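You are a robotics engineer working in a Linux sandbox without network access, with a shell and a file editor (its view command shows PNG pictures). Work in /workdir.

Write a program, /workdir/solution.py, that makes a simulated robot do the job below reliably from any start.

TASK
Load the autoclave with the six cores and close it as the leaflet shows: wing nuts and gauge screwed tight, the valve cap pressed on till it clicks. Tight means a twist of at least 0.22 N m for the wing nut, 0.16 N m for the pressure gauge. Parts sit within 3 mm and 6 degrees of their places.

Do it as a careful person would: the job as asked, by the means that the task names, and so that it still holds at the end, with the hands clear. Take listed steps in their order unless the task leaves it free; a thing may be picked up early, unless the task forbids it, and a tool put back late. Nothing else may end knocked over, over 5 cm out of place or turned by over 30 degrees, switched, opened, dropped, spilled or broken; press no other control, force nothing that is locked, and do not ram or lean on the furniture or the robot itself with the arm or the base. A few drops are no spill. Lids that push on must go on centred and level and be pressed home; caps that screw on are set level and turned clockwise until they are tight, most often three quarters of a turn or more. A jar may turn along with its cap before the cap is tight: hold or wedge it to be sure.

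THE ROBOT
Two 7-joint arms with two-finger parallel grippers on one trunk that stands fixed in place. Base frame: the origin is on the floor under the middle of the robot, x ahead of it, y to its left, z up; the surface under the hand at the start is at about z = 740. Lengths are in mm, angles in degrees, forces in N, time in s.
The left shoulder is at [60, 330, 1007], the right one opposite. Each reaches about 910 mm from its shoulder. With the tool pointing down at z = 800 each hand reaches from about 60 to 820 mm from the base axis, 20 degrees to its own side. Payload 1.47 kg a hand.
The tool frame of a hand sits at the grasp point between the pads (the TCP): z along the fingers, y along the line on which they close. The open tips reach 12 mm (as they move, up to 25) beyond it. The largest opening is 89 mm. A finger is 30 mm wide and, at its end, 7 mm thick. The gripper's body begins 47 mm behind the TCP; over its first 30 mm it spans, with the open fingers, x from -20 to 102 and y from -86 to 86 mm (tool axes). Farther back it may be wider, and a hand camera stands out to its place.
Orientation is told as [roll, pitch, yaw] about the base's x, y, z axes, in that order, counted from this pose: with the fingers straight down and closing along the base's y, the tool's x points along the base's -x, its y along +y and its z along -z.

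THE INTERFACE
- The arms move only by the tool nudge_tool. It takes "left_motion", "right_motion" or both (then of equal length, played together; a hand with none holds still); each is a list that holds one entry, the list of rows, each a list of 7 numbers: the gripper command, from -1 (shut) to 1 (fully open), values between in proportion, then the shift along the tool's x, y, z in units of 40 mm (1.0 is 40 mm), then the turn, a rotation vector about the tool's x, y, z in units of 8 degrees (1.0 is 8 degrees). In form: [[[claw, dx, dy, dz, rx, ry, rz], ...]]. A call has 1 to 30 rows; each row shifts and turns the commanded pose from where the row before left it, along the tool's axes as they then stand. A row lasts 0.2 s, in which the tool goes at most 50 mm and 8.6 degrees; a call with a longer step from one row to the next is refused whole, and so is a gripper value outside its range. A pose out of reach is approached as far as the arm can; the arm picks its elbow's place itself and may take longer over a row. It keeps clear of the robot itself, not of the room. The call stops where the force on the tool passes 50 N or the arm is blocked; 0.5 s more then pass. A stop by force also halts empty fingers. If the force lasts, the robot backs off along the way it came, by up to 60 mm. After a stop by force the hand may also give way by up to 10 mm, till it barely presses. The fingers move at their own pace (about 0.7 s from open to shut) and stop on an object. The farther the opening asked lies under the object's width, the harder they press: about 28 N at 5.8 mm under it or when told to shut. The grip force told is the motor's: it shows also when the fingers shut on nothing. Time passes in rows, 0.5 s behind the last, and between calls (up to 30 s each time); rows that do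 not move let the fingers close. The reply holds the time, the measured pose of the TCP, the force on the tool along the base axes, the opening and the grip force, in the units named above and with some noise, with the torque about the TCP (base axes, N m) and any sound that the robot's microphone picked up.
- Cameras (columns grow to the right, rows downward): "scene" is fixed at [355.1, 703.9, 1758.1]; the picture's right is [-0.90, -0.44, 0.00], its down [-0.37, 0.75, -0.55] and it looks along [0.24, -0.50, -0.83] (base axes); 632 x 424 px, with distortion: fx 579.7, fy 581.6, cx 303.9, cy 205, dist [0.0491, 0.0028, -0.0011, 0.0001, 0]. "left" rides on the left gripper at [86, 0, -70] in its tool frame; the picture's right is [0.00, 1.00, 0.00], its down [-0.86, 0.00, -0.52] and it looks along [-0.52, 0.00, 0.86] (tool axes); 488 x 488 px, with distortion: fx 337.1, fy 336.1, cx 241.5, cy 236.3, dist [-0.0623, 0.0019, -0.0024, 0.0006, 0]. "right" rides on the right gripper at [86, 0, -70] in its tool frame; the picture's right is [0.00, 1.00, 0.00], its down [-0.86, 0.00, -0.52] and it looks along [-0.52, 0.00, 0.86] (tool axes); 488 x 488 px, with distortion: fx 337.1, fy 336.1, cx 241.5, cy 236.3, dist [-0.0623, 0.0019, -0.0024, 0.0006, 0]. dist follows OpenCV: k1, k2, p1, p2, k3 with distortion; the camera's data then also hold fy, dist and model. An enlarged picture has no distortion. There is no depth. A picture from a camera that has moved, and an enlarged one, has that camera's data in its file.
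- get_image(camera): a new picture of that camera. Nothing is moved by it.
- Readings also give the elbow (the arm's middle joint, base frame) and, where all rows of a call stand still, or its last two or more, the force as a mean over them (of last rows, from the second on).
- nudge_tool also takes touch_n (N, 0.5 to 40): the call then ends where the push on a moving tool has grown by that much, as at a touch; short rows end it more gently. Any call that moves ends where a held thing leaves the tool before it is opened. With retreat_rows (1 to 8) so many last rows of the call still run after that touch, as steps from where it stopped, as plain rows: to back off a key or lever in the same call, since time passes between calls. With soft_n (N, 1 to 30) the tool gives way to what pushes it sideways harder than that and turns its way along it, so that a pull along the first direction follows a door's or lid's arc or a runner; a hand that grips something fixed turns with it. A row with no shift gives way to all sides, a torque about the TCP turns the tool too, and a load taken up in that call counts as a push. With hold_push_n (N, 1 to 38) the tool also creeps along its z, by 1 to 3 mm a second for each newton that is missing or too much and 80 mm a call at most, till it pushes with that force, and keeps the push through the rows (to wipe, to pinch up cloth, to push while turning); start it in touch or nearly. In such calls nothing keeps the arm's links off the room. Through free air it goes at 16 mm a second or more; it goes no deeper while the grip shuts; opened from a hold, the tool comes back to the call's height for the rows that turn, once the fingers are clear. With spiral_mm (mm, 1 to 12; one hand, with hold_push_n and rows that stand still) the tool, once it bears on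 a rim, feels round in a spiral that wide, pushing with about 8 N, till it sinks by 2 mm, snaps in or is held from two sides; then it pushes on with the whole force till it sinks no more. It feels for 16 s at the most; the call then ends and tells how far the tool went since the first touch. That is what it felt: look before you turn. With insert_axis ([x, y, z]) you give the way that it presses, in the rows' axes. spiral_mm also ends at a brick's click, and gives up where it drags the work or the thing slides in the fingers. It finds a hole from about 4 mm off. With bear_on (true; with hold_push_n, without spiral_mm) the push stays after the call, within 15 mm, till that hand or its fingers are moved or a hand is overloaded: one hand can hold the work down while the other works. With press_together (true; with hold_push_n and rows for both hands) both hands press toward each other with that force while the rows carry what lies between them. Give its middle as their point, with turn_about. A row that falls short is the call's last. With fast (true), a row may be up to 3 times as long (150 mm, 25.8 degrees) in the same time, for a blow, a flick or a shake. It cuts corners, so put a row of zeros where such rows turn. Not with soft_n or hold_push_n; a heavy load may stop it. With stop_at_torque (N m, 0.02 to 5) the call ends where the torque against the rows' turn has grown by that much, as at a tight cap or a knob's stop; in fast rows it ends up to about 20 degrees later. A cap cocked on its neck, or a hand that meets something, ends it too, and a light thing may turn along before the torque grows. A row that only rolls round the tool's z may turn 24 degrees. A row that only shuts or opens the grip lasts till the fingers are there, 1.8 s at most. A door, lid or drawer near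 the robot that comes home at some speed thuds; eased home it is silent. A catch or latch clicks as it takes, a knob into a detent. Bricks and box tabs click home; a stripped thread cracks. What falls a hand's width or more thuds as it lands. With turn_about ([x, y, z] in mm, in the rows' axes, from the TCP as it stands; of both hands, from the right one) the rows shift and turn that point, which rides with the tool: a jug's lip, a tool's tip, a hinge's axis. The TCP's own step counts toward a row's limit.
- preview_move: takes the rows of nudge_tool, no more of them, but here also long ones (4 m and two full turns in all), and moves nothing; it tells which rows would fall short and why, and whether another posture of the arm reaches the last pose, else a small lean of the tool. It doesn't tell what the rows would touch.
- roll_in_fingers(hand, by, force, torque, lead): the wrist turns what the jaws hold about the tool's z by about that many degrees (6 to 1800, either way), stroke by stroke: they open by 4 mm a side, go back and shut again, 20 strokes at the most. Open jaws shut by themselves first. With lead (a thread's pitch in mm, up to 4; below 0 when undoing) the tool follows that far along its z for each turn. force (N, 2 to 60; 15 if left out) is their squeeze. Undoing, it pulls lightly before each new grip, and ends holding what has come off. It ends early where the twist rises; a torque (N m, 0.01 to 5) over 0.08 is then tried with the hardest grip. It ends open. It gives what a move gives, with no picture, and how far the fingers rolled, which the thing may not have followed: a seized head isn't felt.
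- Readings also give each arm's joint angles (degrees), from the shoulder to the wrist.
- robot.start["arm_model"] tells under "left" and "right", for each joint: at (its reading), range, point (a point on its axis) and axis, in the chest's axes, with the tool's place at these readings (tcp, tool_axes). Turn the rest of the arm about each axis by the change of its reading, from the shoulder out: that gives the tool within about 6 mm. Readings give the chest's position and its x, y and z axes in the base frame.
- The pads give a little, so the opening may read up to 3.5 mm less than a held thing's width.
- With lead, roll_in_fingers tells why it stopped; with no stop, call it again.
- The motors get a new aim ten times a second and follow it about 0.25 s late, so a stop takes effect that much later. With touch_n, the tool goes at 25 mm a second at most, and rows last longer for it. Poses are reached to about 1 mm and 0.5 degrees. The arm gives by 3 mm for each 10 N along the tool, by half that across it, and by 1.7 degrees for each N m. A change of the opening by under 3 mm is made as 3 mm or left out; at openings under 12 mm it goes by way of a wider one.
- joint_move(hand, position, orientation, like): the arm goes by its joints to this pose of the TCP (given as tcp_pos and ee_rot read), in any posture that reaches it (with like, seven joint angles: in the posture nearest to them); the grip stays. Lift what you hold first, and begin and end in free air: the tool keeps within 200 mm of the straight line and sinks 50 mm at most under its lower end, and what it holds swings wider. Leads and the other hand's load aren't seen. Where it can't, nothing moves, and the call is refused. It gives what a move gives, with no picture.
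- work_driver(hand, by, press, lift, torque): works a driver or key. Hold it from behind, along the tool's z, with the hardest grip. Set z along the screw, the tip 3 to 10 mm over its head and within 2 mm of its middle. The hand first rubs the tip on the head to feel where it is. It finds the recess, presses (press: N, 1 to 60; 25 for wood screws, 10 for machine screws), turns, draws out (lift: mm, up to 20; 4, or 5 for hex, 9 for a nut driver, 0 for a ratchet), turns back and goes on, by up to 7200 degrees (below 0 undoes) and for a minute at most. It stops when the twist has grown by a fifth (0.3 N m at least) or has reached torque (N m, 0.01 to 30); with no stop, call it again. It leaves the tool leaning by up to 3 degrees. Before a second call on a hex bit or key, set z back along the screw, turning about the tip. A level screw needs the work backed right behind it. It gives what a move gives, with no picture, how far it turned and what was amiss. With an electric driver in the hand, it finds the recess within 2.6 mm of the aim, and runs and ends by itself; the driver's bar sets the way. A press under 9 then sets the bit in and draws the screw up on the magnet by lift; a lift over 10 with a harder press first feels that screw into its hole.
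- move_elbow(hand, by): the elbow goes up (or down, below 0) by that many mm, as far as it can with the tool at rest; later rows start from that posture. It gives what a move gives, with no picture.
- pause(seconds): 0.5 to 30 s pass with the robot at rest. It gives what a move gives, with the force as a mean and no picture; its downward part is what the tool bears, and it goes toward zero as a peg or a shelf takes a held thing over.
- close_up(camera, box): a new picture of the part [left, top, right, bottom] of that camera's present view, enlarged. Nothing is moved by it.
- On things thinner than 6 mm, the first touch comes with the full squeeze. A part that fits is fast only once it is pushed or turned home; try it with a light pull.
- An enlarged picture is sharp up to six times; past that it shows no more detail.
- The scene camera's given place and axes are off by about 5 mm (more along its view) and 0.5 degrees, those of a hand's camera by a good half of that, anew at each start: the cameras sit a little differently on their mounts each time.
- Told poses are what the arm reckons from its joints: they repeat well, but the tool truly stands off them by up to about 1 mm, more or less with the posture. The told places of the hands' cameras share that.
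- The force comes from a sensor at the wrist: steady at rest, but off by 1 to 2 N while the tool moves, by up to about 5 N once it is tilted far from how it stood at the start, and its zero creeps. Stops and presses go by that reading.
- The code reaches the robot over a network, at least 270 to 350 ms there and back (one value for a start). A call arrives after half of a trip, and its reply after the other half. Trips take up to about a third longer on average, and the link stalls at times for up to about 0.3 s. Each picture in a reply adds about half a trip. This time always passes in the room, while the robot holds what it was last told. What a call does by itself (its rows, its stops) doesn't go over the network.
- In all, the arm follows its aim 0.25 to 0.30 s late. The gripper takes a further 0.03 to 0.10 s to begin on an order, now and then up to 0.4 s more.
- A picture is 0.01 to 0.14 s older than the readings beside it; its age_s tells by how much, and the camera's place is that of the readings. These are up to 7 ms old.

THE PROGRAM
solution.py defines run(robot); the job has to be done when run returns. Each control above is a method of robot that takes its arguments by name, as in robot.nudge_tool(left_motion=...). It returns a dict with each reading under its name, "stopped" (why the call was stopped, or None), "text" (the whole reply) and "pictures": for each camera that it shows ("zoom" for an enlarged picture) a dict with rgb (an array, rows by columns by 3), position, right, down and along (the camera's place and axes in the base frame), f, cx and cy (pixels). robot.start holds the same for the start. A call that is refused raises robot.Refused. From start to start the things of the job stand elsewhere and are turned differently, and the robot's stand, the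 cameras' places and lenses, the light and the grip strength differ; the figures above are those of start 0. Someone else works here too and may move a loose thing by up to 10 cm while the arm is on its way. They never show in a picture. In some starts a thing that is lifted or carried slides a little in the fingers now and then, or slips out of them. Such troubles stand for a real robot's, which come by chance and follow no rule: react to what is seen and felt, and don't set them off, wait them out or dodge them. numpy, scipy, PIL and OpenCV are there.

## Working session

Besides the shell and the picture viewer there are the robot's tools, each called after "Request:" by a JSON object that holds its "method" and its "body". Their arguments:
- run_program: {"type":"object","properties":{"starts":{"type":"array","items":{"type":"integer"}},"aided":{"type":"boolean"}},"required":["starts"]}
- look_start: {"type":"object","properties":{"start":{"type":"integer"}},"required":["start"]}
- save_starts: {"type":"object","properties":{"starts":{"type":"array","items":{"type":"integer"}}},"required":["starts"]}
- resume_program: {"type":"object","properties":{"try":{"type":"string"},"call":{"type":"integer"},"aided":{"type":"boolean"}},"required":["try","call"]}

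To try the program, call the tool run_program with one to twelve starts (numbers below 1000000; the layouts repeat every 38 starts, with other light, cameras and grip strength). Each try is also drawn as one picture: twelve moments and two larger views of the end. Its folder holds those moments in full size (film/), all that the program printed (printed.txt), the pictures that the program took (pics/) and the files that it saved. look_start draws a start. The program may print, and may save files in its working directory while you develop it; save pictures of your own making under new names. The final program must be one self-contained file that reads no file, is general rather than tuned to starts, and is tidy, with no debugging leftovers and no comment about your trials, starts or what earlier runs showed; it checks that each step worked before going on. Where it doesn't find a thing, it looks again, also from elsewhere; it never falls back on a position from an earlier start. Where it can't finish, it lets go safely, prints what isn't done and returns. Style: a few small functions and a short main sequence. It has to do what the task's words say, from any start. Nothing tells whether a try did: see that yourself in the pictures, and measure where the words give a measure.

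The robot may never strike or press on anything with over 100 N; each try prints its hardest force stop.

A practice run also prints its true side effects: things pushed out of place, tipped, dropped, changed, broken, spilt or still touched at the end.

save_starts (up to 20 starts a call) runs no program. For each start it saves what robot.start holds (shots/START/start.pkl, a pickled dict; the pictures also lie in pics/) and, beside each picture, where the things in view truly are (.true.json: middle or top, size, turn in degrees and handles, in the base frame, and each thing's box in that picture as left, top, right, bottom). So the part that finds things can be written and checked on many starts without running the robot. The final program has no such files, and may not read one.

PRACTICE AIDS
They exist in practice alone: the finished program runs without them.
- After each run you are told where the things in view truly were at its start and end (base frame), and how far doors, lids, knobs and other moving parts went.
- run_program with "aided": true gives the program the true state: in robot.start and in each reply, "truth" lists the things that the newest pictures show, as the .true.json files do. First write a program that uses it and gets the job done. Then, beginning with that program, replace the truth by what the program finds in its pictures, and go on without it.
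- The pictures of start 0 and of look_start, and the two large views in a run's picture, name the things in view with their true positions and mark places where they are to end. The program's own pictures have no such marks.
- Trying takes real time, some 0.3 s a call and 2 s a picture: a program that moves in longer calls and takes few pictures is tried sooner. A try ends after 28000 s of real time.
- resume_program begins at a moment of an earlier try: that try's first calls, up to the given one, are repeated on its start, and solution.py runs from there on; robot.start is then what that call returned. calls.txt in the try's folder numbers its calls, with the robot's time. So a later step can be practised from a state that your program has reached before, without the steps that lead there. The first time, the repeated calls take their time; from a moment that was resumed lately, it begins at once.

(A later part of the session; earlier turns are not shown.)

```bash
cd /workdir && cat src/e_parts.py src/f_room.py
```

```text
# ---------------------------------------------------------------- the parts; each stands on z = 0 as it is to be fitted

STUDS = [polar(66, 45 + 90 * k) for k in range(4)]
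RINGS = [polar(28.1, 120 * k) for k in range(3)]
VALVE, FLOOR = polar(36, 0), pose(-80 * UP)
WING = [(6.5, 2.2), (12, 2.8), (18.9, 12), (18.9, 18.8), (17.3, 21.5), (12, 21.9), (10.4, 20.3), (6.5, 12)]
ROUND = range(0, 360, 15)


def fingers(width):
    half, tip = width / 2, tip_reach(width)
    solids = [block((-15, 15), (half, half + 7), (tip - 41, tip)),
              block((-8.5, 8.5), (half, half + 13.5), (tip - 41, tip - 9.5)),
              np.vstack([block((-14, 14), (half, half + 24), [tip - 41]), block((-14, 14), (0, half + 52), [tip - 70])])]
    return Shape(solids + [solid * [1, -1, 1] for solid in solids])


def ring_lines(z, places=RINGS):
    return [circle(radius, z + rise, at) for at in places for radius, rise in ((15, 3.2), (15.8, 3.9), (16.6, 3.9), (17.4, 3.2))]


def standing(period=1, step=15):
    return [spin(yaw) for yaw in range(0, period, step)]


def lying(height, period=360, step=15, tip=(90, 0, 0)):
    return [spin(yaw) @ pose([0, 0, height], turn(tip)) for yaw in range(0, period, step)]


class Grip:
    """Ways to hold a part such that the jaws close on a line of it, as tool poses in the part's axes.

    The least share of the line has to be between the pads. A shallow grip is taken with the finger tips on the bench,
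    and serves only to set the part down another way.
    """

    def __init__(self, line, width, yaws, tilts, shifts, depths, axes=np.eye(3), least=0.35, shallow=False):
        self.line, self.width, self.least, self.shallow = np.linspace(*np.array(line, float), 25), width, least, shallow
        self.tools = np.array([pose(self.line[12], axes @ pointing(yaw, tilt)) @ pose([shift, 0, depth - tip_reach(width)])
                               for yaw, tilt, shift, depth in product(yaws, tilts, shifts, depths)])

    def bite(self, tools):
        """The share of the line that lies well between the pads."""
        local = (self.line - tools[:, None, :3, 3]) @ tools[:, :3, :3]
        inside = (np.abs(local[..., 0]) < 13) & (local[..., 2] < tip_reach(self.width) - 1)
        return inside.mean(1)


class Kind:
    """A sort of part: its shape and colours, how it may lie about, and how it may be held.

    The hand may have to let it go as much as drop over its seat; a touch less than slack over the seat means that it is in.
    """

    def __init__(self, name, shape, colours, level, rests, turns, grips, holes=(), drop=2.5, slack=3):
        self.name, self.shape, self.colours, self.level, self.rests = name, shape, colours, level, rests
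        self.turns, self.round = np.array([spin(yaw) for yaw in turns]), turns is ROUND
        self.grips, self.holes, self.drop, self.slack = grips, holes, drop, slack


def axis(top, bottom, at=(0, 0)):
    return [(*at, top), (*at, bottom)]


POT = Shape([lathe((78, -12), (78, -0.5), (77.5, 0), count=96)]
            + [lathe((3.8, 0), (3.8, 32.2), (2.9, 33.4), at=at, count=16) for at in STUDS],
            [circle(77.75, -0.2, count=96), circle(48.2, 3, count=96)] + [circle(2.9, 33.4, at, 16) for at in STUDS])
WALL = Shape([np.vstack([polar(radius, [15 * k, 15 * k + 15], z) for radius in radii for z in (-100, top)])
              for k in range(24) for radii, top in (((48.4, 51), 3), ((51, 78), 0))] + POT.solids[1:])
FOOT = Shape([block((-85, 85), (-85, 85), (-100, -84)), block((-10, 16), (-110, 110), (-100, -91)),
              block((85, 500), (-59, -43), (-100, -82)), lathe((49, -100), (49, -80))])

RING = Shape([lathe((17.4, 0), (17.4, 3.2))], ring_lines(0, [(0, 0)]))

FLANGE = Kind("pot", Shape(POT.solids[:1]), [GREY], 100, [pose([0, 0, 100])], [0], [])
LEANS = (-20, -10, 0, 10, 20, 30)
ASKEW = tuple(side * tilt for side in (-1, 1) for tilt in (32, 45, 55, 70, 90, 110, 125, 140))
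CARRIER = Kind("carrier", Shape([lathe((46.6, 0), (46.6, 4), count=72), lathe((7, 4), (7, 33.6), (6.5, 34.1), count=24),
                                 lathe((4, 34), (4, 76.6), (2.5, 78.1), count=16)], ring_lines(4) + [circle(2.5, 78.1, count=16)]),
               [GREY] * 3, 4, standing(120), (0, 120, 240), [Grip(axis(76, 50), 8, range(0, 120, 15), LEANS, [0], [10])],
               slack=9)
SHELF = Kind("shelf", Shape([lathe((46.6, 0), (46.6, 3), count=72), lathe((7.5, 3), (7.5, 27.2), (7, 28), count=24)],
                            ring_lines(3) + [circle(4.7, 28, count=24)]),
             [BRASS] * 2, 3, standing(120), (0, 120, 240), [Grip(axis(28, 12), 15, range(0, 120, 15), LEANS, [0], [6])],
             slack=9)
CORE = Kind("core", Shape([lathe((13, 0), (14.1, 1.1), (14.1, 22.9), (13, 24))], [circle(13.05, 24), circle(14.1, 22.9)]),
            [GREY], 14, standing() + lying(14, 180, 18), ROUND,
            [Grip(axis(23.5, 11), 28, [0], (-16, -10, 0, 10, 16, 25), (-11, -6, 0, 6, 11), (0.5, 8)),
             Grip(axis(23.5, 16.5), 28, [0], (-10, -5, 0, 5, 10), (-11.5, -6, 6, 11.5), [0.5]),
             Grip(axis(23, 1), 28, [0], ASKEW, [0], [6]),
             Grip([(0, 13, 12), (0, -13, 12)], 24, (0, 180), (-20, 0, 20), (-11, 0, 11), [0], turn([90, 0, 0]), least=0.27)], drop=15.5, slack=1.8)
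CORE.turns = np.vstack([CORE.turns, pose(24 * UP, turn([180, 0, 0])) @ CORE.turns])
SEAL = Kind("seal", Shape([lathe((58, 0), (59, 1), (59, 7), (58, 8), count=96)], [circle(52.3, 8, count=96)]),
            [RED], 5, standing(), ROUND, [Grip(axis(8, 0, (0, 54.3)), 9, (0, 180), (-8, 0, 8), [0], [2.5]),
                                          Grip(axis(8, 0, (0, 54.3)), 9, (0, 180), (25, 40, 55), [11], [4], shallow=True)],
            holes=[circle(52, 5)], drop=6, slack=6)
LID = Kind("lid", Shape([lathe((60.4, 0), (60.4, 6), count=96), lathe((11, 6), (11, 32), count=24),
                         lathe((5, 32), (5, 39), (3.8, 41), count=16), lathe((7, 6), (7, 11), at=VALVE, count=16),
                         lathe((3, 11), (3, 26), at=VALVE, count=12)]
                        + [lathe((11.5, 0), (11.5, 6), at=at, count=24) for at in STUDS],
                        [circle(4.8, 6, at, 24) for at in STUDS]),
           [GREY] * 3 + [BRASS] * 2 + [GREY] * 4, 6, standing(360, 10), [0], [Grip(axis(32, 12), 22, ROUND, LEANS, [0], [7])], slack=8)
WASHER = Kind("washer", Shape([lathe((9.9, 0), (10.6, 0.7), (10.6, 4.3), (9.9, 5))],
                              [circle(4.45, 4.3, count=24), circle(5.15, 5, count=24), circle(9.9, 5), circle(10.6, 4.3)]),
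              [GREY], 18, [pose([0, 0, 15]), np.eye(4)], ROUND, [Grip(axis(5, -4), 21, [0], (-10, 0, 10, 20), (-6, 0, 6), [5])],
              holes=[circle(4.3, 5)], drop=12, slack=12)
NUT = Kind("wing nut", Shape([lathe((7.4, 0), (8, 0.6), (8, 11.4), (7.4, 12), count=32)]
                             + [np.array([(side * x, y, z) for x, z in WING for y in (-2, 2)]) for side in (-1, 1)]),
           [BRASS] * 3, 9, lying(8) + standing(180) + lying(12.7, tip=(120, 0, 0)) + lying(21.9, 180, tip=(180, 0, 0)), (0, 180),
           [Grip(axis(18.8, 12), 37.8, [90], (-15, 0, 15, -153, 153) + ASKEW, (-11, -7, 0, 7, 11), (4, 9)),
            Grip([(-12, 0, 11), (12, 0, 11)], 22, (0, 180), range(-30, 31, 10), [0], [6], turn([90, 0, 0]), least=0.9)]
           + [Grip(axis(18.8, 12), 37.5, (90, 270), (-6, 0, 6), (-9, -4, 4, 9), [6],
                   turn([0, 0, roll]) @ turn([90, 0, 0]), least=0.8, shallow=True) for roll in (-8.5, 8.5)],
           holes=[circle(4, 12)], drop=1.5, slack=3.5)
GAUGE = Kind("gauge", Shape([lathe((10, 0), (10.5, 0.5), (10.5, 12.5), (5, 15), count=32), lathe((4.5, 15), (4.5, 22), count=16),
                             apply(pose([0, 0, 46], turn([90, 0, 0])), lathe((23.5, -11), (25, -9.5), (25, 9.5), (23.5, 11)))]),
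             [BRASS, BRASS, GREY], 16, lying(11) + lying(10, tip=(0, 71, 0)) + standing(180), (0, 180),
             [Grip([(0, -9.5, 46), (0, 9.5, 46)], 50, [90], (-20, 0, 20) + ASKEW, (-6, 0, 6), [10], turn([0, roll, 0]))
              for roll in (0, -18, 18, -36, 36)]
             + [Grip(axis(52, 40), 22, [0], (-71, -50, -35, 35, 50, 71), [0], [12], least=0.9)], drop=0.5, slack=2.3)
CAP = Kind("valve cap", Shape([lathe((11, 0), (11, 14)), lathe((11, 14), (11, 24), (9, 26))], [circle(9, 26)]),
           [GREY, RED], 20, standing() + lying(11, 360, 30) + lying(26, 360, 120, (180, 0, 0)), ROUND,
           [Grip(axis(24, 8), 22, [0], (-30, -20, -10, 0, 10, 20, 30, 45), (-7, 0, 7), (0, 5)), Grip(axis(24, 2), 22, [0], ASKEW, [0], [6])],
           slack=4)
ANY_TURN = np.array(standing(360, 7))
KINDS = [CARRIER, SHELF, CORE, SEAL, LID, WASHER, NUT, GAUGE, CAP]  #D


# ---------------------------------------------------------------- the bench, and keeping clear of what is on it

CORNER, CELLS = np.array([150, -750, TABLE]), (950, 1500)
BOARD, CLUTTER, SKY = TABLE + 8, TABLE + 26, TABLE + 78
SMALL = 45  # a part of less than this radius can fall into the pot


def lattice(xs, ys, zs):
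    return block(*[np.linspace(*span, int(abs(span[1] - span[0]) / 7) + 2) if np.ndim(span) else [span]
                   for span in (xs, ys, zs)])


def hand_points(*widths):
    """Points on the outside of the hand at these openings, in the tool's axes."""
    parts = [lattice((-22, 22), (0, 52), -47), lattice((22, 102), (0, 24), -55), lattice((-57, -22), (0, 38), -75)]
    for width in widths:
        half, tip = width / 2, tip_reach(width)
        parts += [lattice((-15, 15), (half, half + 7), (tip - 40, tip)), lattice((-8.5, 8.5), half + 13.5, (tip - 40, tip - 9.5))]
        for back in np.arange(40, 70, 3):
            wide = 12.5 if back < 51 else 6.5
            parts.append(lattice((-wide, wide), half + np.interp(back, [40, 49, 56.5, 65, 70], [14, 25, 33.5, 50, 55]), tip - back))
    return np.vstack(parts + [part * [1, -1, 1] for part in parts] + [lathe(*[(48, z) for z in range(-290, -89, 20)], count=16)])


def heights(things):
    """A map of how high these things stand, a cell to the mm."""
    image = np.full(CELLS, TABLE, np.float32)
    for solid in sorted((apply(frame, solid) for shape, frame in things for solid in shape.solids), key=lambda s: s[:, 2].max()):
        fill(image, solid - CORNER, solid[:, 2].max())
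    return image


def under(image, points):
    """What a map holds below each point."""
    cells = np.clip(np.round(points[..., :2] - CORNER[:2]).astype(int), 0, np.array(CELLS) - 1)
    return image[cells[..., 0], cells[..., 1]]


def gaps(relief, frames, points):
    """For each pose, how far the points could still sink."""
    frames = np.reshape(frames, (-1, 4, 4))
    placed = points @ frames[:, :3, :3].transpose(0, 2, 1) + frames[:, None, :3, 3]
    return (placed[..., 2] - under(relief, placed)).min(1)


class Bench:
    """What is known of the bench: the pot, what is fitted to it, and where other things lie."""

    def __init__(self, robot):
        self.robot, self.arms = robot, [Arm(robot, "left"), Arm(robot, "right")]
        self.pot, self.fitted, self.working = None, [], self.arms[1]
        self.dice, self.doubt, self.relays, self.near = np.random.default_rng(0), 0, 0, None
        self.forget()

    def forget(self):
        self.views, self.spent, self.ground = [], [], np.full(CELLS, CLUTTER, np.float32)
        self.roof, self.bulky, self.top = np.full(CELLS, SKY, np.float32), np.zeros(CELLS, bool), np.ones(CELLS, bool)

    def things(self):
        if self.pot is None:
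            return []
        return [(WALL, self.pot), (FOOT, self.pot)] + [(shape, self.pot @ frame) for shape, frame in self.fitted]

    def tray(self):
        """The large part that was fitted last: its shape and its pose in the pot's axes."""
        return [entry for entry in self.fitted if entry[0].radius > SMALL][-1]

    def off_tray(self, point):
        """The way in plan from the middle of that part to a point."""
        return (point - apply(self.pot, self.tray()[1][:3, 3]))[:2]

    def note(self, view):
        """Marks what a view shows to be bare bench or board, and the bench's edges. Large patches left are leaflet or wall.

        The roof is how high things can stand at most, since the bench was seen through the air over them.
        """
        for level in (60, 45, 30):
            through = sum(view.plan(colour, CORNER + level * UP, CELLS) for colour in (BARE, WOOD)) > 0.6
            self.roof[through & (self.roof > TABLE + level)] = TABLE + level
        self.ground[(view.plan(WOOD, CORNER, CELLS) > 0.6) & (self.ground > BOARD)] = BOARD
        self.ground[view.plan(BARE, CORNER, CELLS) > 0.6] = TABLE
        rows, columns = (np.flatnonzero(share >= 0.4 * share.max()) for share in map((self.ground <= BOARD).mean, (1, 0)))
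        self.top[:] = False
        self.top[rows[0]:, columns[0]:columns[-1]] = True
        covered = np.uint8((self.ground > BOARD) & (heights(self.things()) == TABLE))
        covered = cv2.morphologyEx(covered, cv2.MORPH_CLOSE, np.ones((9, 9)))
        dense = cv2.blur(np.float32(covered), (260, 100)) > 0.88
        self.bulky = (cv2.dilate(np.uint8(dense), np.ones((100, 260))) & covered) > 0

    def renew(self, view, point):
        """Marks anew what a view shows round a point, since things may have come to lie there."""
        around = heights([(Shape([lathe((120, 0), (120, 1))]), pose([*point[:2], TABLE]))]) > TABLE
        self.ground[around & (sum(view.plan(colour, CORNER, CELLS) for colour in (GREY, BRASS, RED)) > 0.6)] = CLUTTER

    def cleared(self, shape, frame):
        """The map without this part."""
        own = (cv2.dilate(heights([(shape, frame)]), disc(5)) > TABLE) & (self.ground > BOARD)
        return np.where(own, np.float32(TABLE if apply(frame, shape.corners)[:, 2].min() < TABLE + 5 else BOARD), self.ground)

    def relief(self, margin, floor=TABLE, without=None):
        """How high things stand, grown sideways by a margin. The leaflet and the wall rise steeply behind the pot."""
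        ground = np.where(self.top.any(1, keepdims=True), self.cleared(*without) if without else self.ground, np.float32(TABLE))
        ground = cv2.morphologyEx(ground, cv2.MORPH_OPEN, disc(2))
        behind = int(self.pot[0, 3] + 150 - CORNER[0])
        ground[behind:] = np.maximum(ground[behind:], TABLE + 1.5 * np.cumsum((self.bulky & (ground > BOARD))[behind:], axis=0))
        return np.maximum(floor, cv2.dilate(np.maximum(ground, heights(self.things())), disc(margin)))

    def lowest_way(self):
        """What a load has to pass over; it is carried low so that it can't fall far."""
        taken = (self.ground > BOARD) & self.top.any(1, keepdims=True)
        return self.relief(14, cv2.dilate(np.where(taken, self.roof, np.float32(TABLE + 30)), disc(14)))

    def room(self, without):
        """A map of how far it is to the nearest thing or edge."""
        return cv2.distanceTransform(np.uint8((self.relief(1, without=without) == TABLE) & self.top), cv2.DIST_L2, 5)

    def within(self, point):
        """Whether a point is over the bench, off the load and not too far off for the arms."""
        clear = not self.fitted or np.linalg.norm(self.off_tray(point)) > SMALL
        return clear and under(self.top, point) and np.linalg.norm((point - self.nearest(point).shoulder)[:2]) < 920

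    def nearest(self, point):
        return min(self.arms, key=lambda arm: np.linalg.norm(arm.shoulder - point))

    def use(self, arm):
        """Parks the other arm, if it was at work."""
        other, self.working = self.working, arm
        if other is not arm:
            other.park()


def steadied(path):
    """A path for a load: low, not swinging back toward the bench's edge and, for a nearly upright hand, not tilting."""
    least = path[[0, -1], :3, 3].min(0)
    path[:, 0, 3], path[1:-1, 2, 3] = np.maximum(path[:, 0, 3], least[0]), least[2]
    if path[[0, -1], 2, 2].max() < -0.89:
        ups = np.linspace(path[0, 2, :3], path[-1, 2, :3], len(path))
        path[:, :3, :3] = path[:, :3, :3] @ turn(np.degrees(np.cross(ups, path[:, 2, :3])))
    return path


def glide(bench, arm, goal, load=np.zeros((0, 3))):
    """Takes the hand, with the points of its load, over everything to the goal or to just above it."""
    bench.use(arm)
    relief = bench.lowest_way() if len(load) else bench.relief(14, SKY)
    points = np.vstack([hand_points(*np.linspace(0, max(arm.opening, arm.width), 3)), load])
    last = arm.drawn_in([raised(goal, max(0, 12 - gaps(relief, goal, points)[0]))])
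    for prepare, bend in ((arm.unwind, 42), (arm.unwind, 60), (arm.park, 60)):
        if bend > 42 or len(arm.arc(last[0])) > 4:
            prepare()
        path = steadied(arm.arc(goal)) if len(load) else arm.arc(goal)
        for _ in range(2):
            level = path[:, 2, 3] + np.maximum(0, 12 - gaps(relief, path, points))
            level = np.maximum.reduce([level, np.append(level[1:], 0), np.append(0, level[:-1])])
            path[:, 2, 3] = np.minimum(np.maximum.accumulate(level), np.maximum.accumulate(level[::-1])[::-1])
            path = arm.drawn_in(path, bend)
        if not arm.move(*path, *last, step=45, twist=8.4):
            return
        show(arm, f"BLOCKED {arm.joints}")  #D
        if arm.stopped:
            break
    raise Trouble("the hand's move was cut short")
```

```bash
cd /workdir && cat src/g_find.py
```

```text
# ---------------------------------------------------------------- looking

def middle(kind, frame):
    return apply(frame, kind.shape.middle)


def choose_view(bench, arm, point, distance, wrists, tilt, leans=(0, 12, -12, 25, -25, 38)):
    """The first viewpoint, by lean and wrist angle, that the arm reaches and from which nothing hides the point."""
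    frames = np.array([viewpoint(arm, point, distance + extra, wrist, tilt, lean)
                       for extra in (0, 50) for lean in leans for wrist in wrists])
    merit = np.minimum(arm.solve(frames)[1], 3) - 0.01 * np.arange(len(frames))
    if bench.pot is not None:
        merit += np.minimum(0, gaps(bench.relief(14, SKY), frames, hand_points(89)) - 12) / 3
        eyes, around = (frames @ CAMERA)[:, :3, 3], circle(12, 4, count=12) + point
        for shape, frame in bench.things():
            merit -= [20 * shape.hides(apply(inverse(frame), eye), apply(inverse(frame), around), 0).mean() for eye in eyes]
    return frames[merit.argmax()]


def watch(bench, arm, point, distance, radius=None, wrists=(180, 130, 230, 85, 275), tilt=31, **options):
    """Takes the open hand to a viewpoint and returns the view; with the usual tilt it looks straight down."""
    arm.opening = 89
    glide(bench, arm, choose_view(bench, arm, point, distance, wrists, tilt, **options))
    arm.move(rest=1)
    return snap(arm, point, radius, bench.things())


def look_from_afar(bench, arm, frame, point=None, radius=None):
    """The view from a pose high over the bench, in a list that is empty if the arm can't go there."""
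    bench.use(arm)
    if not arm.travel(frame):
        return []
    arm.grip(89)
    return [snap(arm, point, radius, bench.things())]


def survey(bench, wander=0):
    """Looks down on the whole bench anew, from places that lie up to so far off the usual ones."""
    views = []
    for arm in bench.arms:
        for x, y in ((400, 430), (640, 450), (800, 200), (600, 130), (410, 130)):
            point = np.array([x, y * arm.side, TABLE]) + polar(wander, bench.dice.uniform(0, 360))
            views += look_from_afar(bench, arm, choose_view(bench, arm, point, 380, (180, 130, 230), 31))
    bench.forget()
    bench.views = views
    for view in views:
        bench.note(view)


def find_pot(bench):
    """Finds the pot, and fits each camera's mount by looking at it from all round."""
    for attempt in range(3):
        survey(bench, 50 * attempt)
        matches = sorted([(score, frame, view) for view in bench.views for score, frame in match(view, FLANGE, view.camera[:3, 3], 200)],
                         key=lambda entry: -entry[0])
        fits = [fit([view], POT, frame, (10, 10, 0.1, 0.1, 0.1, 5), 15) for _, frame, view in matches[:10]]
        pot, share = max(fits, key=lambda entry: entry[1], default=(None, 0))
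        log("pot", share, pot is not None and desc(pot))  #D
        if share > 0.5:
            break
    else:
        raise Lost("the pot is not to be seen")
    for arm in bench.arms[::-1]:
        views = []
        for distance, wrist, tilt in ((250, 70, 19), (230, 120, 0), (220, 180, 40), (300, 180, 12), (230, 240, 0), (250, 290, 19)):
            frame = choose_view(bench, arm, pot[:3, 3], distance, [wrist], tilt)
            views += look_from_afar(bench, arm, frame, pot[:3, 3], 120)
        pot, share = fit(views, POT, pot, (5, 5, 0.01, 0.05, 0.05, 5), 8, arm=arm)
        log("calibrated", arm.name, desc(pot), share, desc(arm.mount))  #D
    bench.pot = pot


def guesses(bench, kind, count):
    """Where the survey shows something like this kind of part, the likeliest first; then where it shows anything."""
    matches = [(score, middle(kind, frame)) for view in bench.views for score, frame in match(view, kind, view.camera[:3, 3], 290)]
    matches.sort(key=lambda entry: 0.4 * under(bench.bulky, entry[1]) - entry[0])
    taken = heights(bench.things())
    loose = cv2.morphologyEx(np.uint8((bench.ground > BOARD) & ~bench.bulky & (taken == TABLE)), cv2.MORPH_OPEN, disc(2))
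    patches = [CORNER + [row, column, 0] for column, row in cv2.connectedComponentsWithStats(loose)[3][1:]]
    patches.sort(key=lambda point: np.linalg.norm(point - bench.pot[:3, 3]))
    points, known = [], [point for owner, point in bench.spent if owner in (kind, None)]
    for limit, candidates in ((count, [point for _, point in matches]), (2 * count, patches)):
        for point in candidates:
            new = all(np.linalg.norm((point - other)[:2]) > 25 + kind.shape.radius / 2 for other in known + points)
            if new and len(points) < limit and bench.within(point) and under(taken, point) < TABLE + 40:
                points.append(point)
    return points


def best_fit(views, kind, frames, enough, least=0):
    """The best fit from these resting poses, unless a clearly better one has the part tipped or propped up."""
    def level(starts):
        return max((fit(views, kind.shape, start, (3, 3, 3, 0.3, 0.3, 12), 5) for start in starts), key=lambda entry: entry[1])

    frame, share = level(frames)
    if not kind.round:
        frame, share = level([nudged(frame, [0, 0, 0, 0, 0, by], kind.shape.middle) for by in (0, -4, 4, -8, 8)])
    if share <= enough:
        changes = [np.zeros(6), *(15 * np.eye(6)[3:5]), *(-15 * np.eye(6)[3:5]), 8 * np.eye(6)[2]]
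        fits = [fit(views, kind.shape, nudged(start, change, kind.shape.middle), (3, 3, 4, 12, 12, 12), 5)
                for start in frames[:2] + [frame] for change in changes]
        log("    level", desc(frame), share, "loose", [round(float(x[1]), 2) for x in fits])  #D
        frame, share = max([(frame, share)] + [entry for entry in fits if entry[1] > max(share + 0.08, least)], key=lambda entry: entry[1])
    return valve_side(views, frame) if kind is LID else frame, share


def valve_side(views, lid):
    """The lid's pose turned by quarters to where its valve is seen; the rest of it looks the same four ways."""
    valve = Shape(LID.shape.solids[3:5])
    log("    valve", [round(fit(views, valve, lid @ spin(by), [0.3] * 6, 1.5)[1], 2) for by in (0, 90, 180, 270)])  #D
    return max(lid @ np.array(standing(360, 90)), key=lambda frame: fit(views, valve, frame, [0.3] * 6, 1.5)[1])


def inspect(bench, kind, point):
    """Looks closely for a part round the point; returns its pose, or None."""
    def merit(entry):
        spot = middle(kind, entry[1])
        off = np.linalg.norm((spot - point)[:2])
        return entry[0] + 0.2 * (off < 22) - off / 400 - 0.3 * under(bench.bulky, spot)

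    for _ in range(2):
        arm = bench.nearest(point)
        above = watch(bench, arm, np.append(point[:2], TABLE), 240)
        if bench.doubt:
            bench.renew(above, point)
        bench.note(above)
        matches = [entry for entry in match(above, kind, point, 130) if bench.within(middle(kind, entry[1]))]
        if not matches:
            log("inspect", kind.name, point, "nothing")  #D
            drawn(above, name="none_" + kind.name)  #D
            return None
        score, frame = max(matches, key=merit)
        log("inspect", kind.name, point, "score", round(score, 2), desc(frame))  #D
        point, before = middle(kind, frame), point
        if np.linalg.norm((point - before)[:2]) < 50:
            break
    frames = [frame for rating, frame in matches if rating > score - 0.2 and np.linalg.norm(middle(kind, frame) - point) < 20]
    views = [above, watch(bench, arm, point, 170 + kind.shape.radius, kind.shape.radius + 25, (120, 240, 180, 80, 280), -4)]
    bench.note(views[1])
    frame, share = best_fit(views, kind, frames[:10], 0.8)
    log("  fit", desc(frame), round(share, 2))  #D
    drawn(views[1], (kind.shape, frame), name="look_" + kind.name)  #D
    return frame if share > max(0.45, 1.15 - score) else None


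def find(bench, kind, near=None):
    """The pose of a loose part of this kind. It is sought near the given point first."""
    for attempt in range(4):
        if kind.shape.radius < SMALL and (attempt or near is not None and np.linalg.norm(bench.off_tray(near)) < 130):
            frame = fallen(bench, kind)
            if frame is not None:
                return frame
        if attempt:
            survey(bench, 40 * attempt)
        for point in [near] * (near is not None and attempt == 0) + guesses(bench, kind, 3 + attempt):
            frame = inspect(bench, kind, point)
            if frame is not None:
                return frame
            bench.spent.append((kind, point))
    raise Lost(f"no loose {kind.name} is to be seen")


def fallen(bench, kind):
    """The pose of a small part that has fallen on the last tray or on the lid, or None.

    The rings of a tray look much like a core, so a part counts only if the tray's lines don't show through it.
    """
    shape, seat = bench.tray()
    tray, relief, views, lines = bench.pot @ seat, heights(bench.things()), [], []
    for leans in ((16, 26, 8), (-7, 0, -14)):
        view = watch(bench, bench.working, apply(tray, 20 * UP), 230, 95, leans=leans)
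        view.blockers = [entry for entry in view.blockers if entry[0] is not shape]
        points, normals = shape.outline(view, tray)
        points, view.blockers = apply(tray, points), view.blockers[:1]
        lines.append((view.camera[:3, 3], points, nearest_edges(view.rgb, view.project(points), normals, 2)[1]))
        views.append(view)
    spots = block(range(-75, 76, 3), range(-75, 76, 3), [0]) + tray[:3, 3]
    spots[:, 2] = under(cv2.dilate(relief, disc(6)), spots)
    spots = spots[(spots[:, 2] > tray[2, 3] - 13) & (spots[:, 2] < tray[2, 3] + (90 if kind is CORE else 7))]
    fits = [fit(views, kind.shape, frame, (3, 3, 3, 3, 3, 12), 3) for frame in trace(views, kind, spots)[:66]]
    for frame, share in sorted(fits, key=lambda entry: 0.15 * (slant(entry[0]) > 150) - entry[1]):
        back = inverse(frame)
        through = np.concatenate([seen[kind.shape.hides(apply(back, eye), apply(back, points), -1)] for eye, points, seen in lines])
        log("  fallen", kind.name, desc(inverse(bench.pot) @ frame), round(share, 2), through.sum(), len(through), gaps(relief, frame, kind.shape.corners)) if share >= sorted(x[1] for x in fits)[-3] else 0  #D
        least = max(0.6, through.sum() / (len(through) + 1) - 0.19) + bench.doubt / 50
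        if share > least and gaps(relief, frame, kind.shape.corners) > -6:
            log("  FALLEN", kind.name, desc(inverse(bench.pot) @ frame), round(share, 2), through.sum(), len(through), 0)  #D
            drawn(views[1], (kind.shape, frame), name="fallen_" + kind.name)  #D
            return frame
    drawn(views[1], name="notfallen_" + kind.name)  #D
    return None


def refit_pot(bench, arm, *blockers):
    """Sees where exactly the pot stands, as reckoned from the arm's present posture."""
    view = snap(arm, bench.pot[:3, 3], 100, list(blockers) + bench.things()[2:])
    pot, share = fit([view], POT, bench.pot, (1, 1, 0.3, 0.05, 0.05, 0.3), 2.5)
    log("  pot", desc(pot), round(share, 2))  #D
    if share > 0.35:
        bench.pot = pot
```

```bash
cd /workdir && cat src/h_handle.py
```

```text
# ---------------------------------------------------------------- planning

def squared(kind, frame):
    """A part's pose made exactly upright if it nearly is, or with its x axis level if it lies and that makes no odds."""
    roll = wrap(heading(frame[2]) + 90, 180)
    if slant(frame) < 5:
        return pose(frame[:3, 3]) @ spin(heading(frame[:3, 0]))
    if 45 < slant(frame) < 175 and (kind.round or abs(roll) < 9):
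        return frame @ spin(roll)
    return frame


def strain(arm, tools, usable):
    """How awkward the usable poses are for the arm; infinite for the rest, and out of reach or by the parked arm."""
    ease, usable = np.full(len(tools), -99.0), usable & (tools[:, 2, 2] < -0.38)
    for back in (0, 200):
        usable &= np.linalg.norm(tools[:, :2, 3] - back * tools[:, :2, 2] - arm.home[:2, 3] * [1, -1], axis=1) > 270
    if usable.any():
        ease[usable] = arm.solve(tools[usable])[1]
    return np.where(ease < -24, np.inf, np.maximum(0, 15 - ease) / 20) + 2 * (1 + tools[:, 2, 2])


def lifted(tools, by):
    return tools + np.multiply.outer(by, pose(UP) - np.eye(4))


def grasps(bench, kind, frame, tight, wide):
    """For each arm and way to hold the part, the best pose to take it from: cost, arm, grip and tool pose."""
    found = []
    for grip in kind.grips:
        parts = np.tile(squared(kind, frame) @ kind.turns, (len(grip.tools), 1, 1))
        tools, hand = parts @ np.repeat(grip.tools, len(kind.turns), axis=0), hand_points(grip.width, grip.width + 12)
        sunk = np.where(tight > TABLE, tight, TABLE - 3) if grip.shallow else tight
        tools = lifted(tools, np.maximum(0, 1.5 - gaps(sunk, tools, hand)))
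        bite = grip.bite(np.linalg.inv(parts) @ raised(tools, 2.5 * grip.shallow))
        cost = 1.5 * (1 - bite) + 0.5 * (gaps(wide, tools, hand) < 1) + bench.doubt * bench.dice.random(len(tools))
        usable = (bite > grip.least) & (np.abs(tools[:, 2, 1]) < 0.4)
        for arm in bench.arms:
            total = cost + np.maximum(*(strain(arm, lifted(tools, by), usable) for by in (0, 110)))
            total = total.reshape(len(grip.tools), -1)
            best = total.argmin(1) + len(kind.turns) * np.arange(len(total))
            found += [(total.flat[i], arm, grip, tools[i], parts[i]) for i in best if np.isfinite(total.flat[i])]
    return sorted(found, key=lambda entry: entry[0])


def landing(reliefs, arm, grip, held, seats, drop):
    """The cost of the best seat for a part so held, that seat, and how far above it the hand may have to let go."""
    tools, hand = seats @ inverse(held), hand_points(grip.width + 4)
    rise, worst = (np.maximum(-3, 1 - gaps(relief, tools, hand)) for relief in reliefs)
    hover = np.clip(TABLE + 160 - seats[:, 2, 3], 30, 110)
    cost = np.maximum(*(strain(arm, lifted(tools, by), rise < drop) for by in (rise, hover)))
    cost += (rise + 3) / 5 + np.minimum(worst - rise, 15) / 25
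    return cost.min(), seats[cost.argmin()], rise[cost.argmin()]


def free_spots(bench, kind, frame, shoulder):
    """Bare places well inside the bench from which the arm with this shoulder takes a part with ease; then one close by."""
    spots = block(range(300, 800, 15), range(-500, 500, 15), [TABLE])
    clear, way = under(bench.room((kind.shape, frame)), spots) - kind.shape.radius, np.linalg.norm(spots - frame[:3, 3], axis=1)
    inside = under(cv2.distanceTransform(np.uint8(bench.top), cv2.DIST_L2, 5), spots)
    cost = (np.abs(np.linalg.norm((spots - shoulder)[:, :2], axis=1) - 480) + way / 3 - 4 * np.minimum(clear, 55)
            - 2 * np.minimum(inside, 170) + 60 * bench.doubt * bench.dice.random(len(spots)) + 1e4 * (clear < 15))
    chosen = []
    for spot in spots[np.argsort(cost)[:np.sum(clear >= 15)]]:
        if len(chosen) < 6 and all(np.linalg.norm(spot - other) > 90 for other in chosen):
            chosen.append(spot)
    return chosen + [spots[np.argmin(cost + 2 * way)]]


def set_down(kind, spot, yaws, tips):
    """Poses on the bench at this spot, tipped about the part's x axis by so many degrees."""
    tipped = [pose(axes=turn([tip, 0, 0])) for tip in tips]
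    return np.array([pose(spot) @ spin(yaw) @ raised(frame, -apply(frame, kind.shape.corners)[:, 2].min())
                     for yaw in yaws for frame in tipped])


def plan(bench, kind, frame, seats):
    """Arm, grip, tool pose, the part's pose and its goals: the seats if one grasp serves, else a place on the bench.

    There the part is stood up if that can be done; a wing nut rights itself from a lean. None if no hand can take it.
    """
    reliefs = [bench.relief(margin, without=(kind.shape, frame)) for margin in (2, 5)]
    options = grasps(bench, kind, frame, *reliefs)
    shoulder = bench.nearest(seats[0, :3, 3] * [1, (-1) ** (bench.relays // 2), 1]).shoulder
    spots = free_spots(bench, kind, frame, shoulder)
    regrip = bench.doubt > 0.8 or kind is GAUGE and slant(frame) > 45
    limit = 0 if regrip and not bench.relays else 4 + kind.drop / 5 + bench.relays
    leans = (0, -27, 27) if kind is NUT else [0]
    tiers = [(seats, kind.drop * (1 + 0.1 * min(3, bench.relays)), limit)]
    tiers += [(set_down(kind, spot, range(0, 360, 30), leans), 3, 4 + bench.relays) for spot in spots]
    for spot in spots * int(slant(frame) > 45):
        yaws, tip = heading(spot - shoulder) + np.array([-130, -90, -50]), 120 if kind is NUT and slant(frame) > 150 else 90
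        tiers.append((np.vstack([goal @ kind.turns for goal in set_down(kind, spot, yaws, [tip])]), 6, 4))
    for goals, drop, limit in tiers + [(goals, drop, np.inf) for goals, drop, _ in tiers]:
        best, long_way = (limit, None), goals is seats or apart(goals[0], frame) > 40 * limit
        for cost, arm, grip, tool, part in options:
            if cost < best[0] and not (grip.shallow and long_way):
                cost += landing(reliefs, arm, grip, inverse(tool) @ part, goals, drop)[0]
                best = min(best, (cost, (arm, grip, tool, part, goals)), key=lambda entry: entry[0])
        if best[1]:
            log("plan", kind.name, best[1][0].name, "cost", round(best[0], 2), "of", len(options), "direct" if goals is seats else "relay " + desc(goals[0]), "tool", desc(best[1][2]), "in part", desc(inverse(best[1][3]) @ best[1][2]))  #D
            return best[1]
    return None


# ---------------------------------------------------------------- handling

# Where round its seat a part is tried in turn; x is toward the camera, which sees a held part a little too far off.
SEARCH = np.vstack([np.zeros(3), polar(1.3, [180, 0, 240, 120, 300, 60]), polar(2.6, [150, 210, 90, 270, 30, 330])]) - [0.8, 0, 0]


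def line_up(arm, tool, tries=2):
    """Brings the hand right over the pose by its readings, from which the aim drifts off."""
    for _ in range(tries):
        log("    off", arm.pose[:3, 3] - tool[:3, 3])  #D
        arm.aim = arm.pose
        arm.move(raised(tool, max(0, arm.pose[2, 3] - tool[2, 3])))
        if apart(arm.pose, tool) < 0.5:
            break
    log("    off end", arm.pose[:3, 3] - tool[:3, 3])  #D


def lower(arm, tool, step=10):
    """Takes the hand straight down to the pose or to a touch; returns how far short it stayed."""
    line_up(arm, tool)
    if arm.pose[2, 3] - tool[2, 3] <= 8 or step <= 2 or not arm.move(raised(tool, 8), step=step, touch_n=5):
        arm.move(tool, step=2, touch_n=5, rest=1)
    log("    miss", arm.pose[:3, 3] - tool[:3, 3])  #D
    return arm.pose[2, 3] - tool[2, 3]


def steer(arm, tool):
    """Edges the hand closely over the pose; the arm sticks and slips round its aim."""
    for _ in range(8):
        log("    steer", arm.pose[:3, 3] - tool[:3, 3])  #D
        if apart(arm.pose, tool) < 0.35:
            break
        arm.move(pose(0.6 * (tool - arm.pose)[:3, 3]) @ arm.aim, rest=1)


def let_go(arm, room=5):
    """Eases off if the hand bears on something, opens the jaws a little and takes the hand up, in the plane of its pads."""
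    if arm.stopped or arm.pose[2, 3] - arm.aim[2, 3] > 1:
        arm.move(raised(arm.aim, arm.pose[2, 3] - arm.aim[2, 3] + 0.5))
    arm.grip(max(arm.opening, arm.width + room))
    away = pose(35 * (UP - arm.aim[2, 1] * arm.aim[:3, 1]))
    arm.move(away @ arm.aim, step=6)
    arm.move(*arm.drawn_in([away @ arm.aim]))


def tips_over(bench, tools, usable):
    """Takes a shut hand to just above the easiest of the usable poses; returns the arm and that pose."""
    costs = np.array([strain(arm, tools, usable) + 0.3 * (arm is not bench.working) for arm in bench.arms])
    if not np.isfinite(costs.min()):
        raise Trouble("no hand gets there")
    side, index = np.unravel_index(costs.argmin(), costs.shape)
    bench.arms[side].opening = 0
    glide(bench, bench.arms[side], tools[index])
    return bench.arms[side], tools[index]


def coax(bench, frame, goal):
    """Slides a core that rides on the rim of its ring into the ring, under the shut finger tips."""
    way, outward = polar(7, heading((goal - frame)[:3, 3])), heading(bench.off_tray(goal[:3, 3]))
    tools = np.array([pose(goal[:3, 3] + polar(1.5, outward, 26), pointing(outward + yaw, tilt)) @ pose([0, 0, -tip_reach(0)])
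                      for yaw, tilt in ((180, 9), (0, -9))])
    arm, tool = tips_over(bench, pose(-0.4 * way) @ tools, gaps(bench.relief(1), tools, hand_points(0)) > -2)
    for _ in range(3):
        if 1 < lower(arm, raised(tool, -3), step=2) < 10:
            arm.move(pose(way) @ arm.aim, step=0.4, hold_push_n=5, insert_axis=(-arm.aim[2, :3]).tolist())
            show(arm, "  coaxed")  #D
        arm.move(raised(arm.aim, 8), step=4)
    arm.move(raised(arm.aim, 70), step=10)


def pushes(kind, frame, way, relief, width):
    """Poses from which a hand this far open can move a part this way, and how far down its side the tips then bear.

    An open hand pinches it. A shut one pushes from behind or, where the figure is below 0, stands on top of it.
    """
    centre, bearing, shut = np.append(middle(kind, frame)[:2], TABLE), heading(way), hand_points(0)
    own, tips = heights([(kind.shape, frame)]), shut[shut[:, 2] > tip_reach(0) - 15]
    back = np.max((centre - apply(frame, kind.shape.corners)) @ polar(1, bearing))
    leans = [np.eye(3)] + [turn(polar(lean, side)) for lean, side in product((15, 24, 40), range(0, 360, 45))]
    behind = [pose(centre - polar(back + gap, bearing) + polar(aside, bearing + 90), lean @ pointing(bearing + yaw))
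              for lean, yaw, gap, aside in product(leans, (90, 270), (12, 26), (0, -9, 9, -18, 18)) if not width]
    over = [pose(centre, pointing(yaw, tilt)) @ pose([shift * np.sign(tilt), 0, 0])
            for yaw, tilt, shift in product(range(0, 360, 10), (-45, -25, 0, 14, 19, 30, 45, 55, 65), (15, 9 if width else 21))]
    tools, hand = np.array(behind + over) @ pose([0, 0, -tip_reach(0)]), hand_points(*{0, width})
    clear = [gaps(relief, pose(share * way) @ tools, hand) for share in np.linspace(0, 1, 6)]
    tools = lifted(tools, 2 - np.min(clear + [gaps(cv2.dilate(own, disc(3)), tools, hand_points(width))], axis=0))
    bite = -gaps(cv2.erode(own, disc(1)), pose(polar(0 if width else back + 15, bearing)) @ tools, tips)
    usable = bite > 5 if width else (bite > 2.5) | (gaps(cv2.erode(own, disc(3)), tools, tips) < 3)
    return tools[usable], np.where(bite > 2.5, np.minimum(bite, 14), -25)[usable]


def shove(bench, kind, frame):
    """Slides a part that no hand can take toward open bench; returns about where it is then."""
    relief, room = bench.relief(2, without=(kind.shape, frame)), bench.room((kind.shape, frame))
    centre, options = middle(kind, frame), []
    for way in polar(np.tile([75, 40], 12), range(0, 360, 15)):
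        track = centre + np.outer(np.linspace(0.2, 1, 9), way)
        uphill = under(relief, track).max() > apply(frame, kind.shape.corners)[:, 2].min() + 5
        if uphill or not under(room, track[-1]) or centre[0] + 1.6 * way[0] < min(centre[0], bench.pot[0, 3] - 190):
            continue
        gain = min(under(room, track[-1]), 90) / 12 + np.linalg.norm(way) / 15 - 2 * bench.doubt * bench.dice.random()
        gain += 10 * bool(grasps(bench, kind, pose(0.7 * way) @ frame, relief, relief))
        for width in (0, min(89, 2 * kind.shape.radius + 12)):
            tools, bites = pushes(kind, frame, way, relief, width)
            for arm in bench.arms:
                costs = sum(strain(arm, pose(shift) @ tools, True) for shift in (0 * way, way, 100 * UP)) - bites / 4
                costs += np.linalg.norm(centre + way - arm.shoulder) / 20 - gain - 2 * bool(width)
                options += [(cost, arm, tool, bite, way, width) for cost, tool, bite in zip(costs, tools, bites)]
    cost, arm, tool, bite, way, width = min(options, key=lambda option: option[0], default=[np.inf] * 6)
    if not np.isfinite(cost):
        raise Trouble(f"the {kind.name} lies where no hand can take it")
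    log("shove", kind.name, round(cost, 2), arm.name, desc(tool), way, bite, width)  #D
    arm.opening = width
    glide(bench, arm, tool)
    lower(arm, tool if bite > 0 else raised(tool, -8))
    arm.grip(0)
    manner = {"touch_n": 12} if bite > 0 else {"hold_push_n": 5, "insert_axis": (-arm.aim[2, :3]).tolist()}
    arm.move(pose(way) @ arm.aim, step=3, **manner)
    show(arm, "  shoved")  #D
    arm.move(pose(2 * UP - 0.1 * way) @ arm.aim, step=3)
    let_go(arm, 12)
    return pose(0.8 * way) @ frame


def take(bench, kind, frame, seats):
    """Grips the part; returns the arm, the grip, the part's pose in the hand and where it can go. None if no hand can."""
    for _ in range(3):
        choice = plan(bench, kind, frame, seats)
        if choice is None:
            return None
        arm, grip, tool, part, goals = choice
        arm.opening = grip.width + 12
        glide(bench, arm, tool)
        arm.move(rest=1)
        view = snap(arm, middle(kind, frame), kind.shape.radius + 20, bench.things())
        seen, share = fit([view], kind.shape, frame, (2, 2, 0.3, 0.5, 0.5, 3))
        log("  hover", desc(seen), round(share, 2))  #D
        drawn(view, (kind.shape, seen), name="hover_" + kind.name)  #D
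        if share < 0.3:
            raise Trouble(f"the {kind.name} has moved")
        shift, frame = pose(middle(kind, seen) - middle(kind, frame)), seen
        if np.linalg.norm(shift[:3, 3]) < 2.5:
            break
    short = lower(arm, shift @ tool)
    if short > 3 + grip.shallow:
        show(arm, "  down")  #D
        raise Trouble(f"something is in the way of the {kind.name}")
    if short > 0.6 and not arm.stopped:
        arm.move(raised(arm.aim, -short), touch_n=5)
    arm.grip(0)
    show(arm, "  shut")  #D
    if abs(arm.width - grip.width) > 4:
        raise Trouble(f"the jaws have missed the {kind.name}")
    bench.spent.append((None, middle(kind, frame)))
    bench.ground = bench.cleared(kind.shape, frame)
    return arm, grip, inverse(arm.pose) @ shift @ part, goals


def in_hand(bench, arm, kind, held):
    """Sees how the part now lies in the hand and, if the pot is in view, where exactly that stands."""
    arm.move(rest=1)
    start = arm.pose @ held
    view = snap(arm, middle(kind, start), kind.shape.radius + 15, bench.things())
    if arm.width > 3 and len(kind.shape.outline(view, start)[0]) < 60:
        log("  hidden in hand")  #D
        return held
    turned = [start @ spin(by) for by in ([0] if kind.round else (0, -5, 5, -12, 12))]
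    swung = [nudged(start, by * np.eye(6)[4], kind.shape.middle, arm.pose[:3, :3]) for by in (-12, 12)]
    firm, slid = (max((fit([view], kind.shape, frame, spread, reach, arm.pose[:3, :3]) for frame in frames), key=lambda entry: entry[1])
                  for frames, spread, reach in ((turned, (1.5, 1, 0.03, 2, 0.1, 6), 3), (turned + swung, (1.5, 1, 3, 2, 6, 6), 6)))
    frame, share = slid if slid[1] > firm[1] + 0.1 else firm
    if kind.round:
        frame = frame @ spin(-heading((inverse(start) @ frame)[:3, 0]))
    log("    firm", desc(inverse(arm.pose) @ firm[0]), round(firm[1], 2), "slid", desc(inverse(arm.pose) @ slid[0]), round(slid[1], 2))  #D
    log("  in hand", desc(held), "->", desc(inverse(arm.pose) @ frame), round(share, 2))  #D
    drawn(view, (kind.shape, frame), name="hand_" + kind.name)  #D
    if share < 0.3 or arm.width < 3:
        raise Trouble(f"the {kind.name} is not in the hand as it should be")
    if apart(frame, bench.pot) < 100:
        refit_pot(bench, arm, (kind.shape, frame))
    return inverse(arm.pose) @ frame


def deliver(bench, arm, kind, grip, held, goals, drop, slack):
    """Lifts the part and sets it down on the best of the goals, trying round it where it sticks. Returns that goal."""
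    if arm.move(raised(arm.aim, 25), step=10):
        raise Trouble(f"the {kind.name} did not come up")
    reliefs, seats = [bench.relief(margin) for margin in (2, 5)], inverse(bench.pot) @ goals
    for _ in range(3):
        _, goal, rise = landing(reliefs, arm, grip, held, bench.pot @ seats, drop + 20)
        glide(bench, arm, goal @ inverse(held), apply(held, kind.shape.corners))
        seat, before, held = inverse(bench.pot) @ goal, held, in_hand(bench, arm, kind, held)
        if np.abs(apply(held, kind.shape.corners) - apply(before, kind.shape.corners)).max() < 3:
            break
    first = held
    for offset in apply(spin(heading(arm.aim[:3, 0])), SEARCH[:3 if kind is CORE else None]):
        goal = bench.pot @ seat
        tool = pose(offset) @ goal @ inverse(held)
        halts = [height for height in (rise + 25, rise) if 3 < height < arm.pose[2, 3] - tool[2, 3] - 10]
        if all(lower(arm, raised(tool, height), step=3) < 2 for height in halts):
            lower(arm, raised(tool, -5), step=2)
        gap = arm.pose[2, 3] - tool[2, 3]
        show(arm, f"  set: rise {rise:.1f} gap {gap:.1f} part {desc(arm.pose @ held)} goal {desc(goal)}")  #D
        if abs(arm.width - grip.width) > 4:
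            raise Trouble(f"the {kind.name} has left the hand")
        if gap < -3:
            raise Trouble(f"the {kind.name} has not met its seat")
        if gap < max(1.3 * rise + 1, slack):
            if min(rise, gap) > 3:
                arm.move(raised(arm.aim, 0.8), rest=1)
                steer(arm, raised(tool, gap + 1))
            return goal
        arm.move(raised(arm.aim, 5))
        held = in_hand(bench, arm, kind, first)
    raise Trouble(f"the {kind.name} does not go down")


def carry(bench, kind, frame, seats):
    """Takes the part to a seat, or to a better place on the bench; returns where. In trouble it puts it back."""
    taken = take(bench, kind, frame, seats)
    if taken is None:
        return (lift_out if kind is CORE and apart(frame, bench.pot) < SMALL else shove)(bench, kind, frame), False
    arm, grip, held, goals = taken
    source = arm.pose
    for hand in bench.arms:
        hand.heard = ""
    try:
        goal = deliver(bench, arm, kind, grip, held, goals, *((kind.drop, kind.slack) if goals is seats else (3, 4)))
    except Trouble:
        arm.move(rest=3)
        if arm.width > 3:
            glide(bench, arm, source, apply(held, kind.shape.corners))
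            lower(arm, source, step=2)
        raise
    let_go(arm, 5 if goals is seats else 12)
    bench.relays += goals is not seats
    return goal, goals is seats
```

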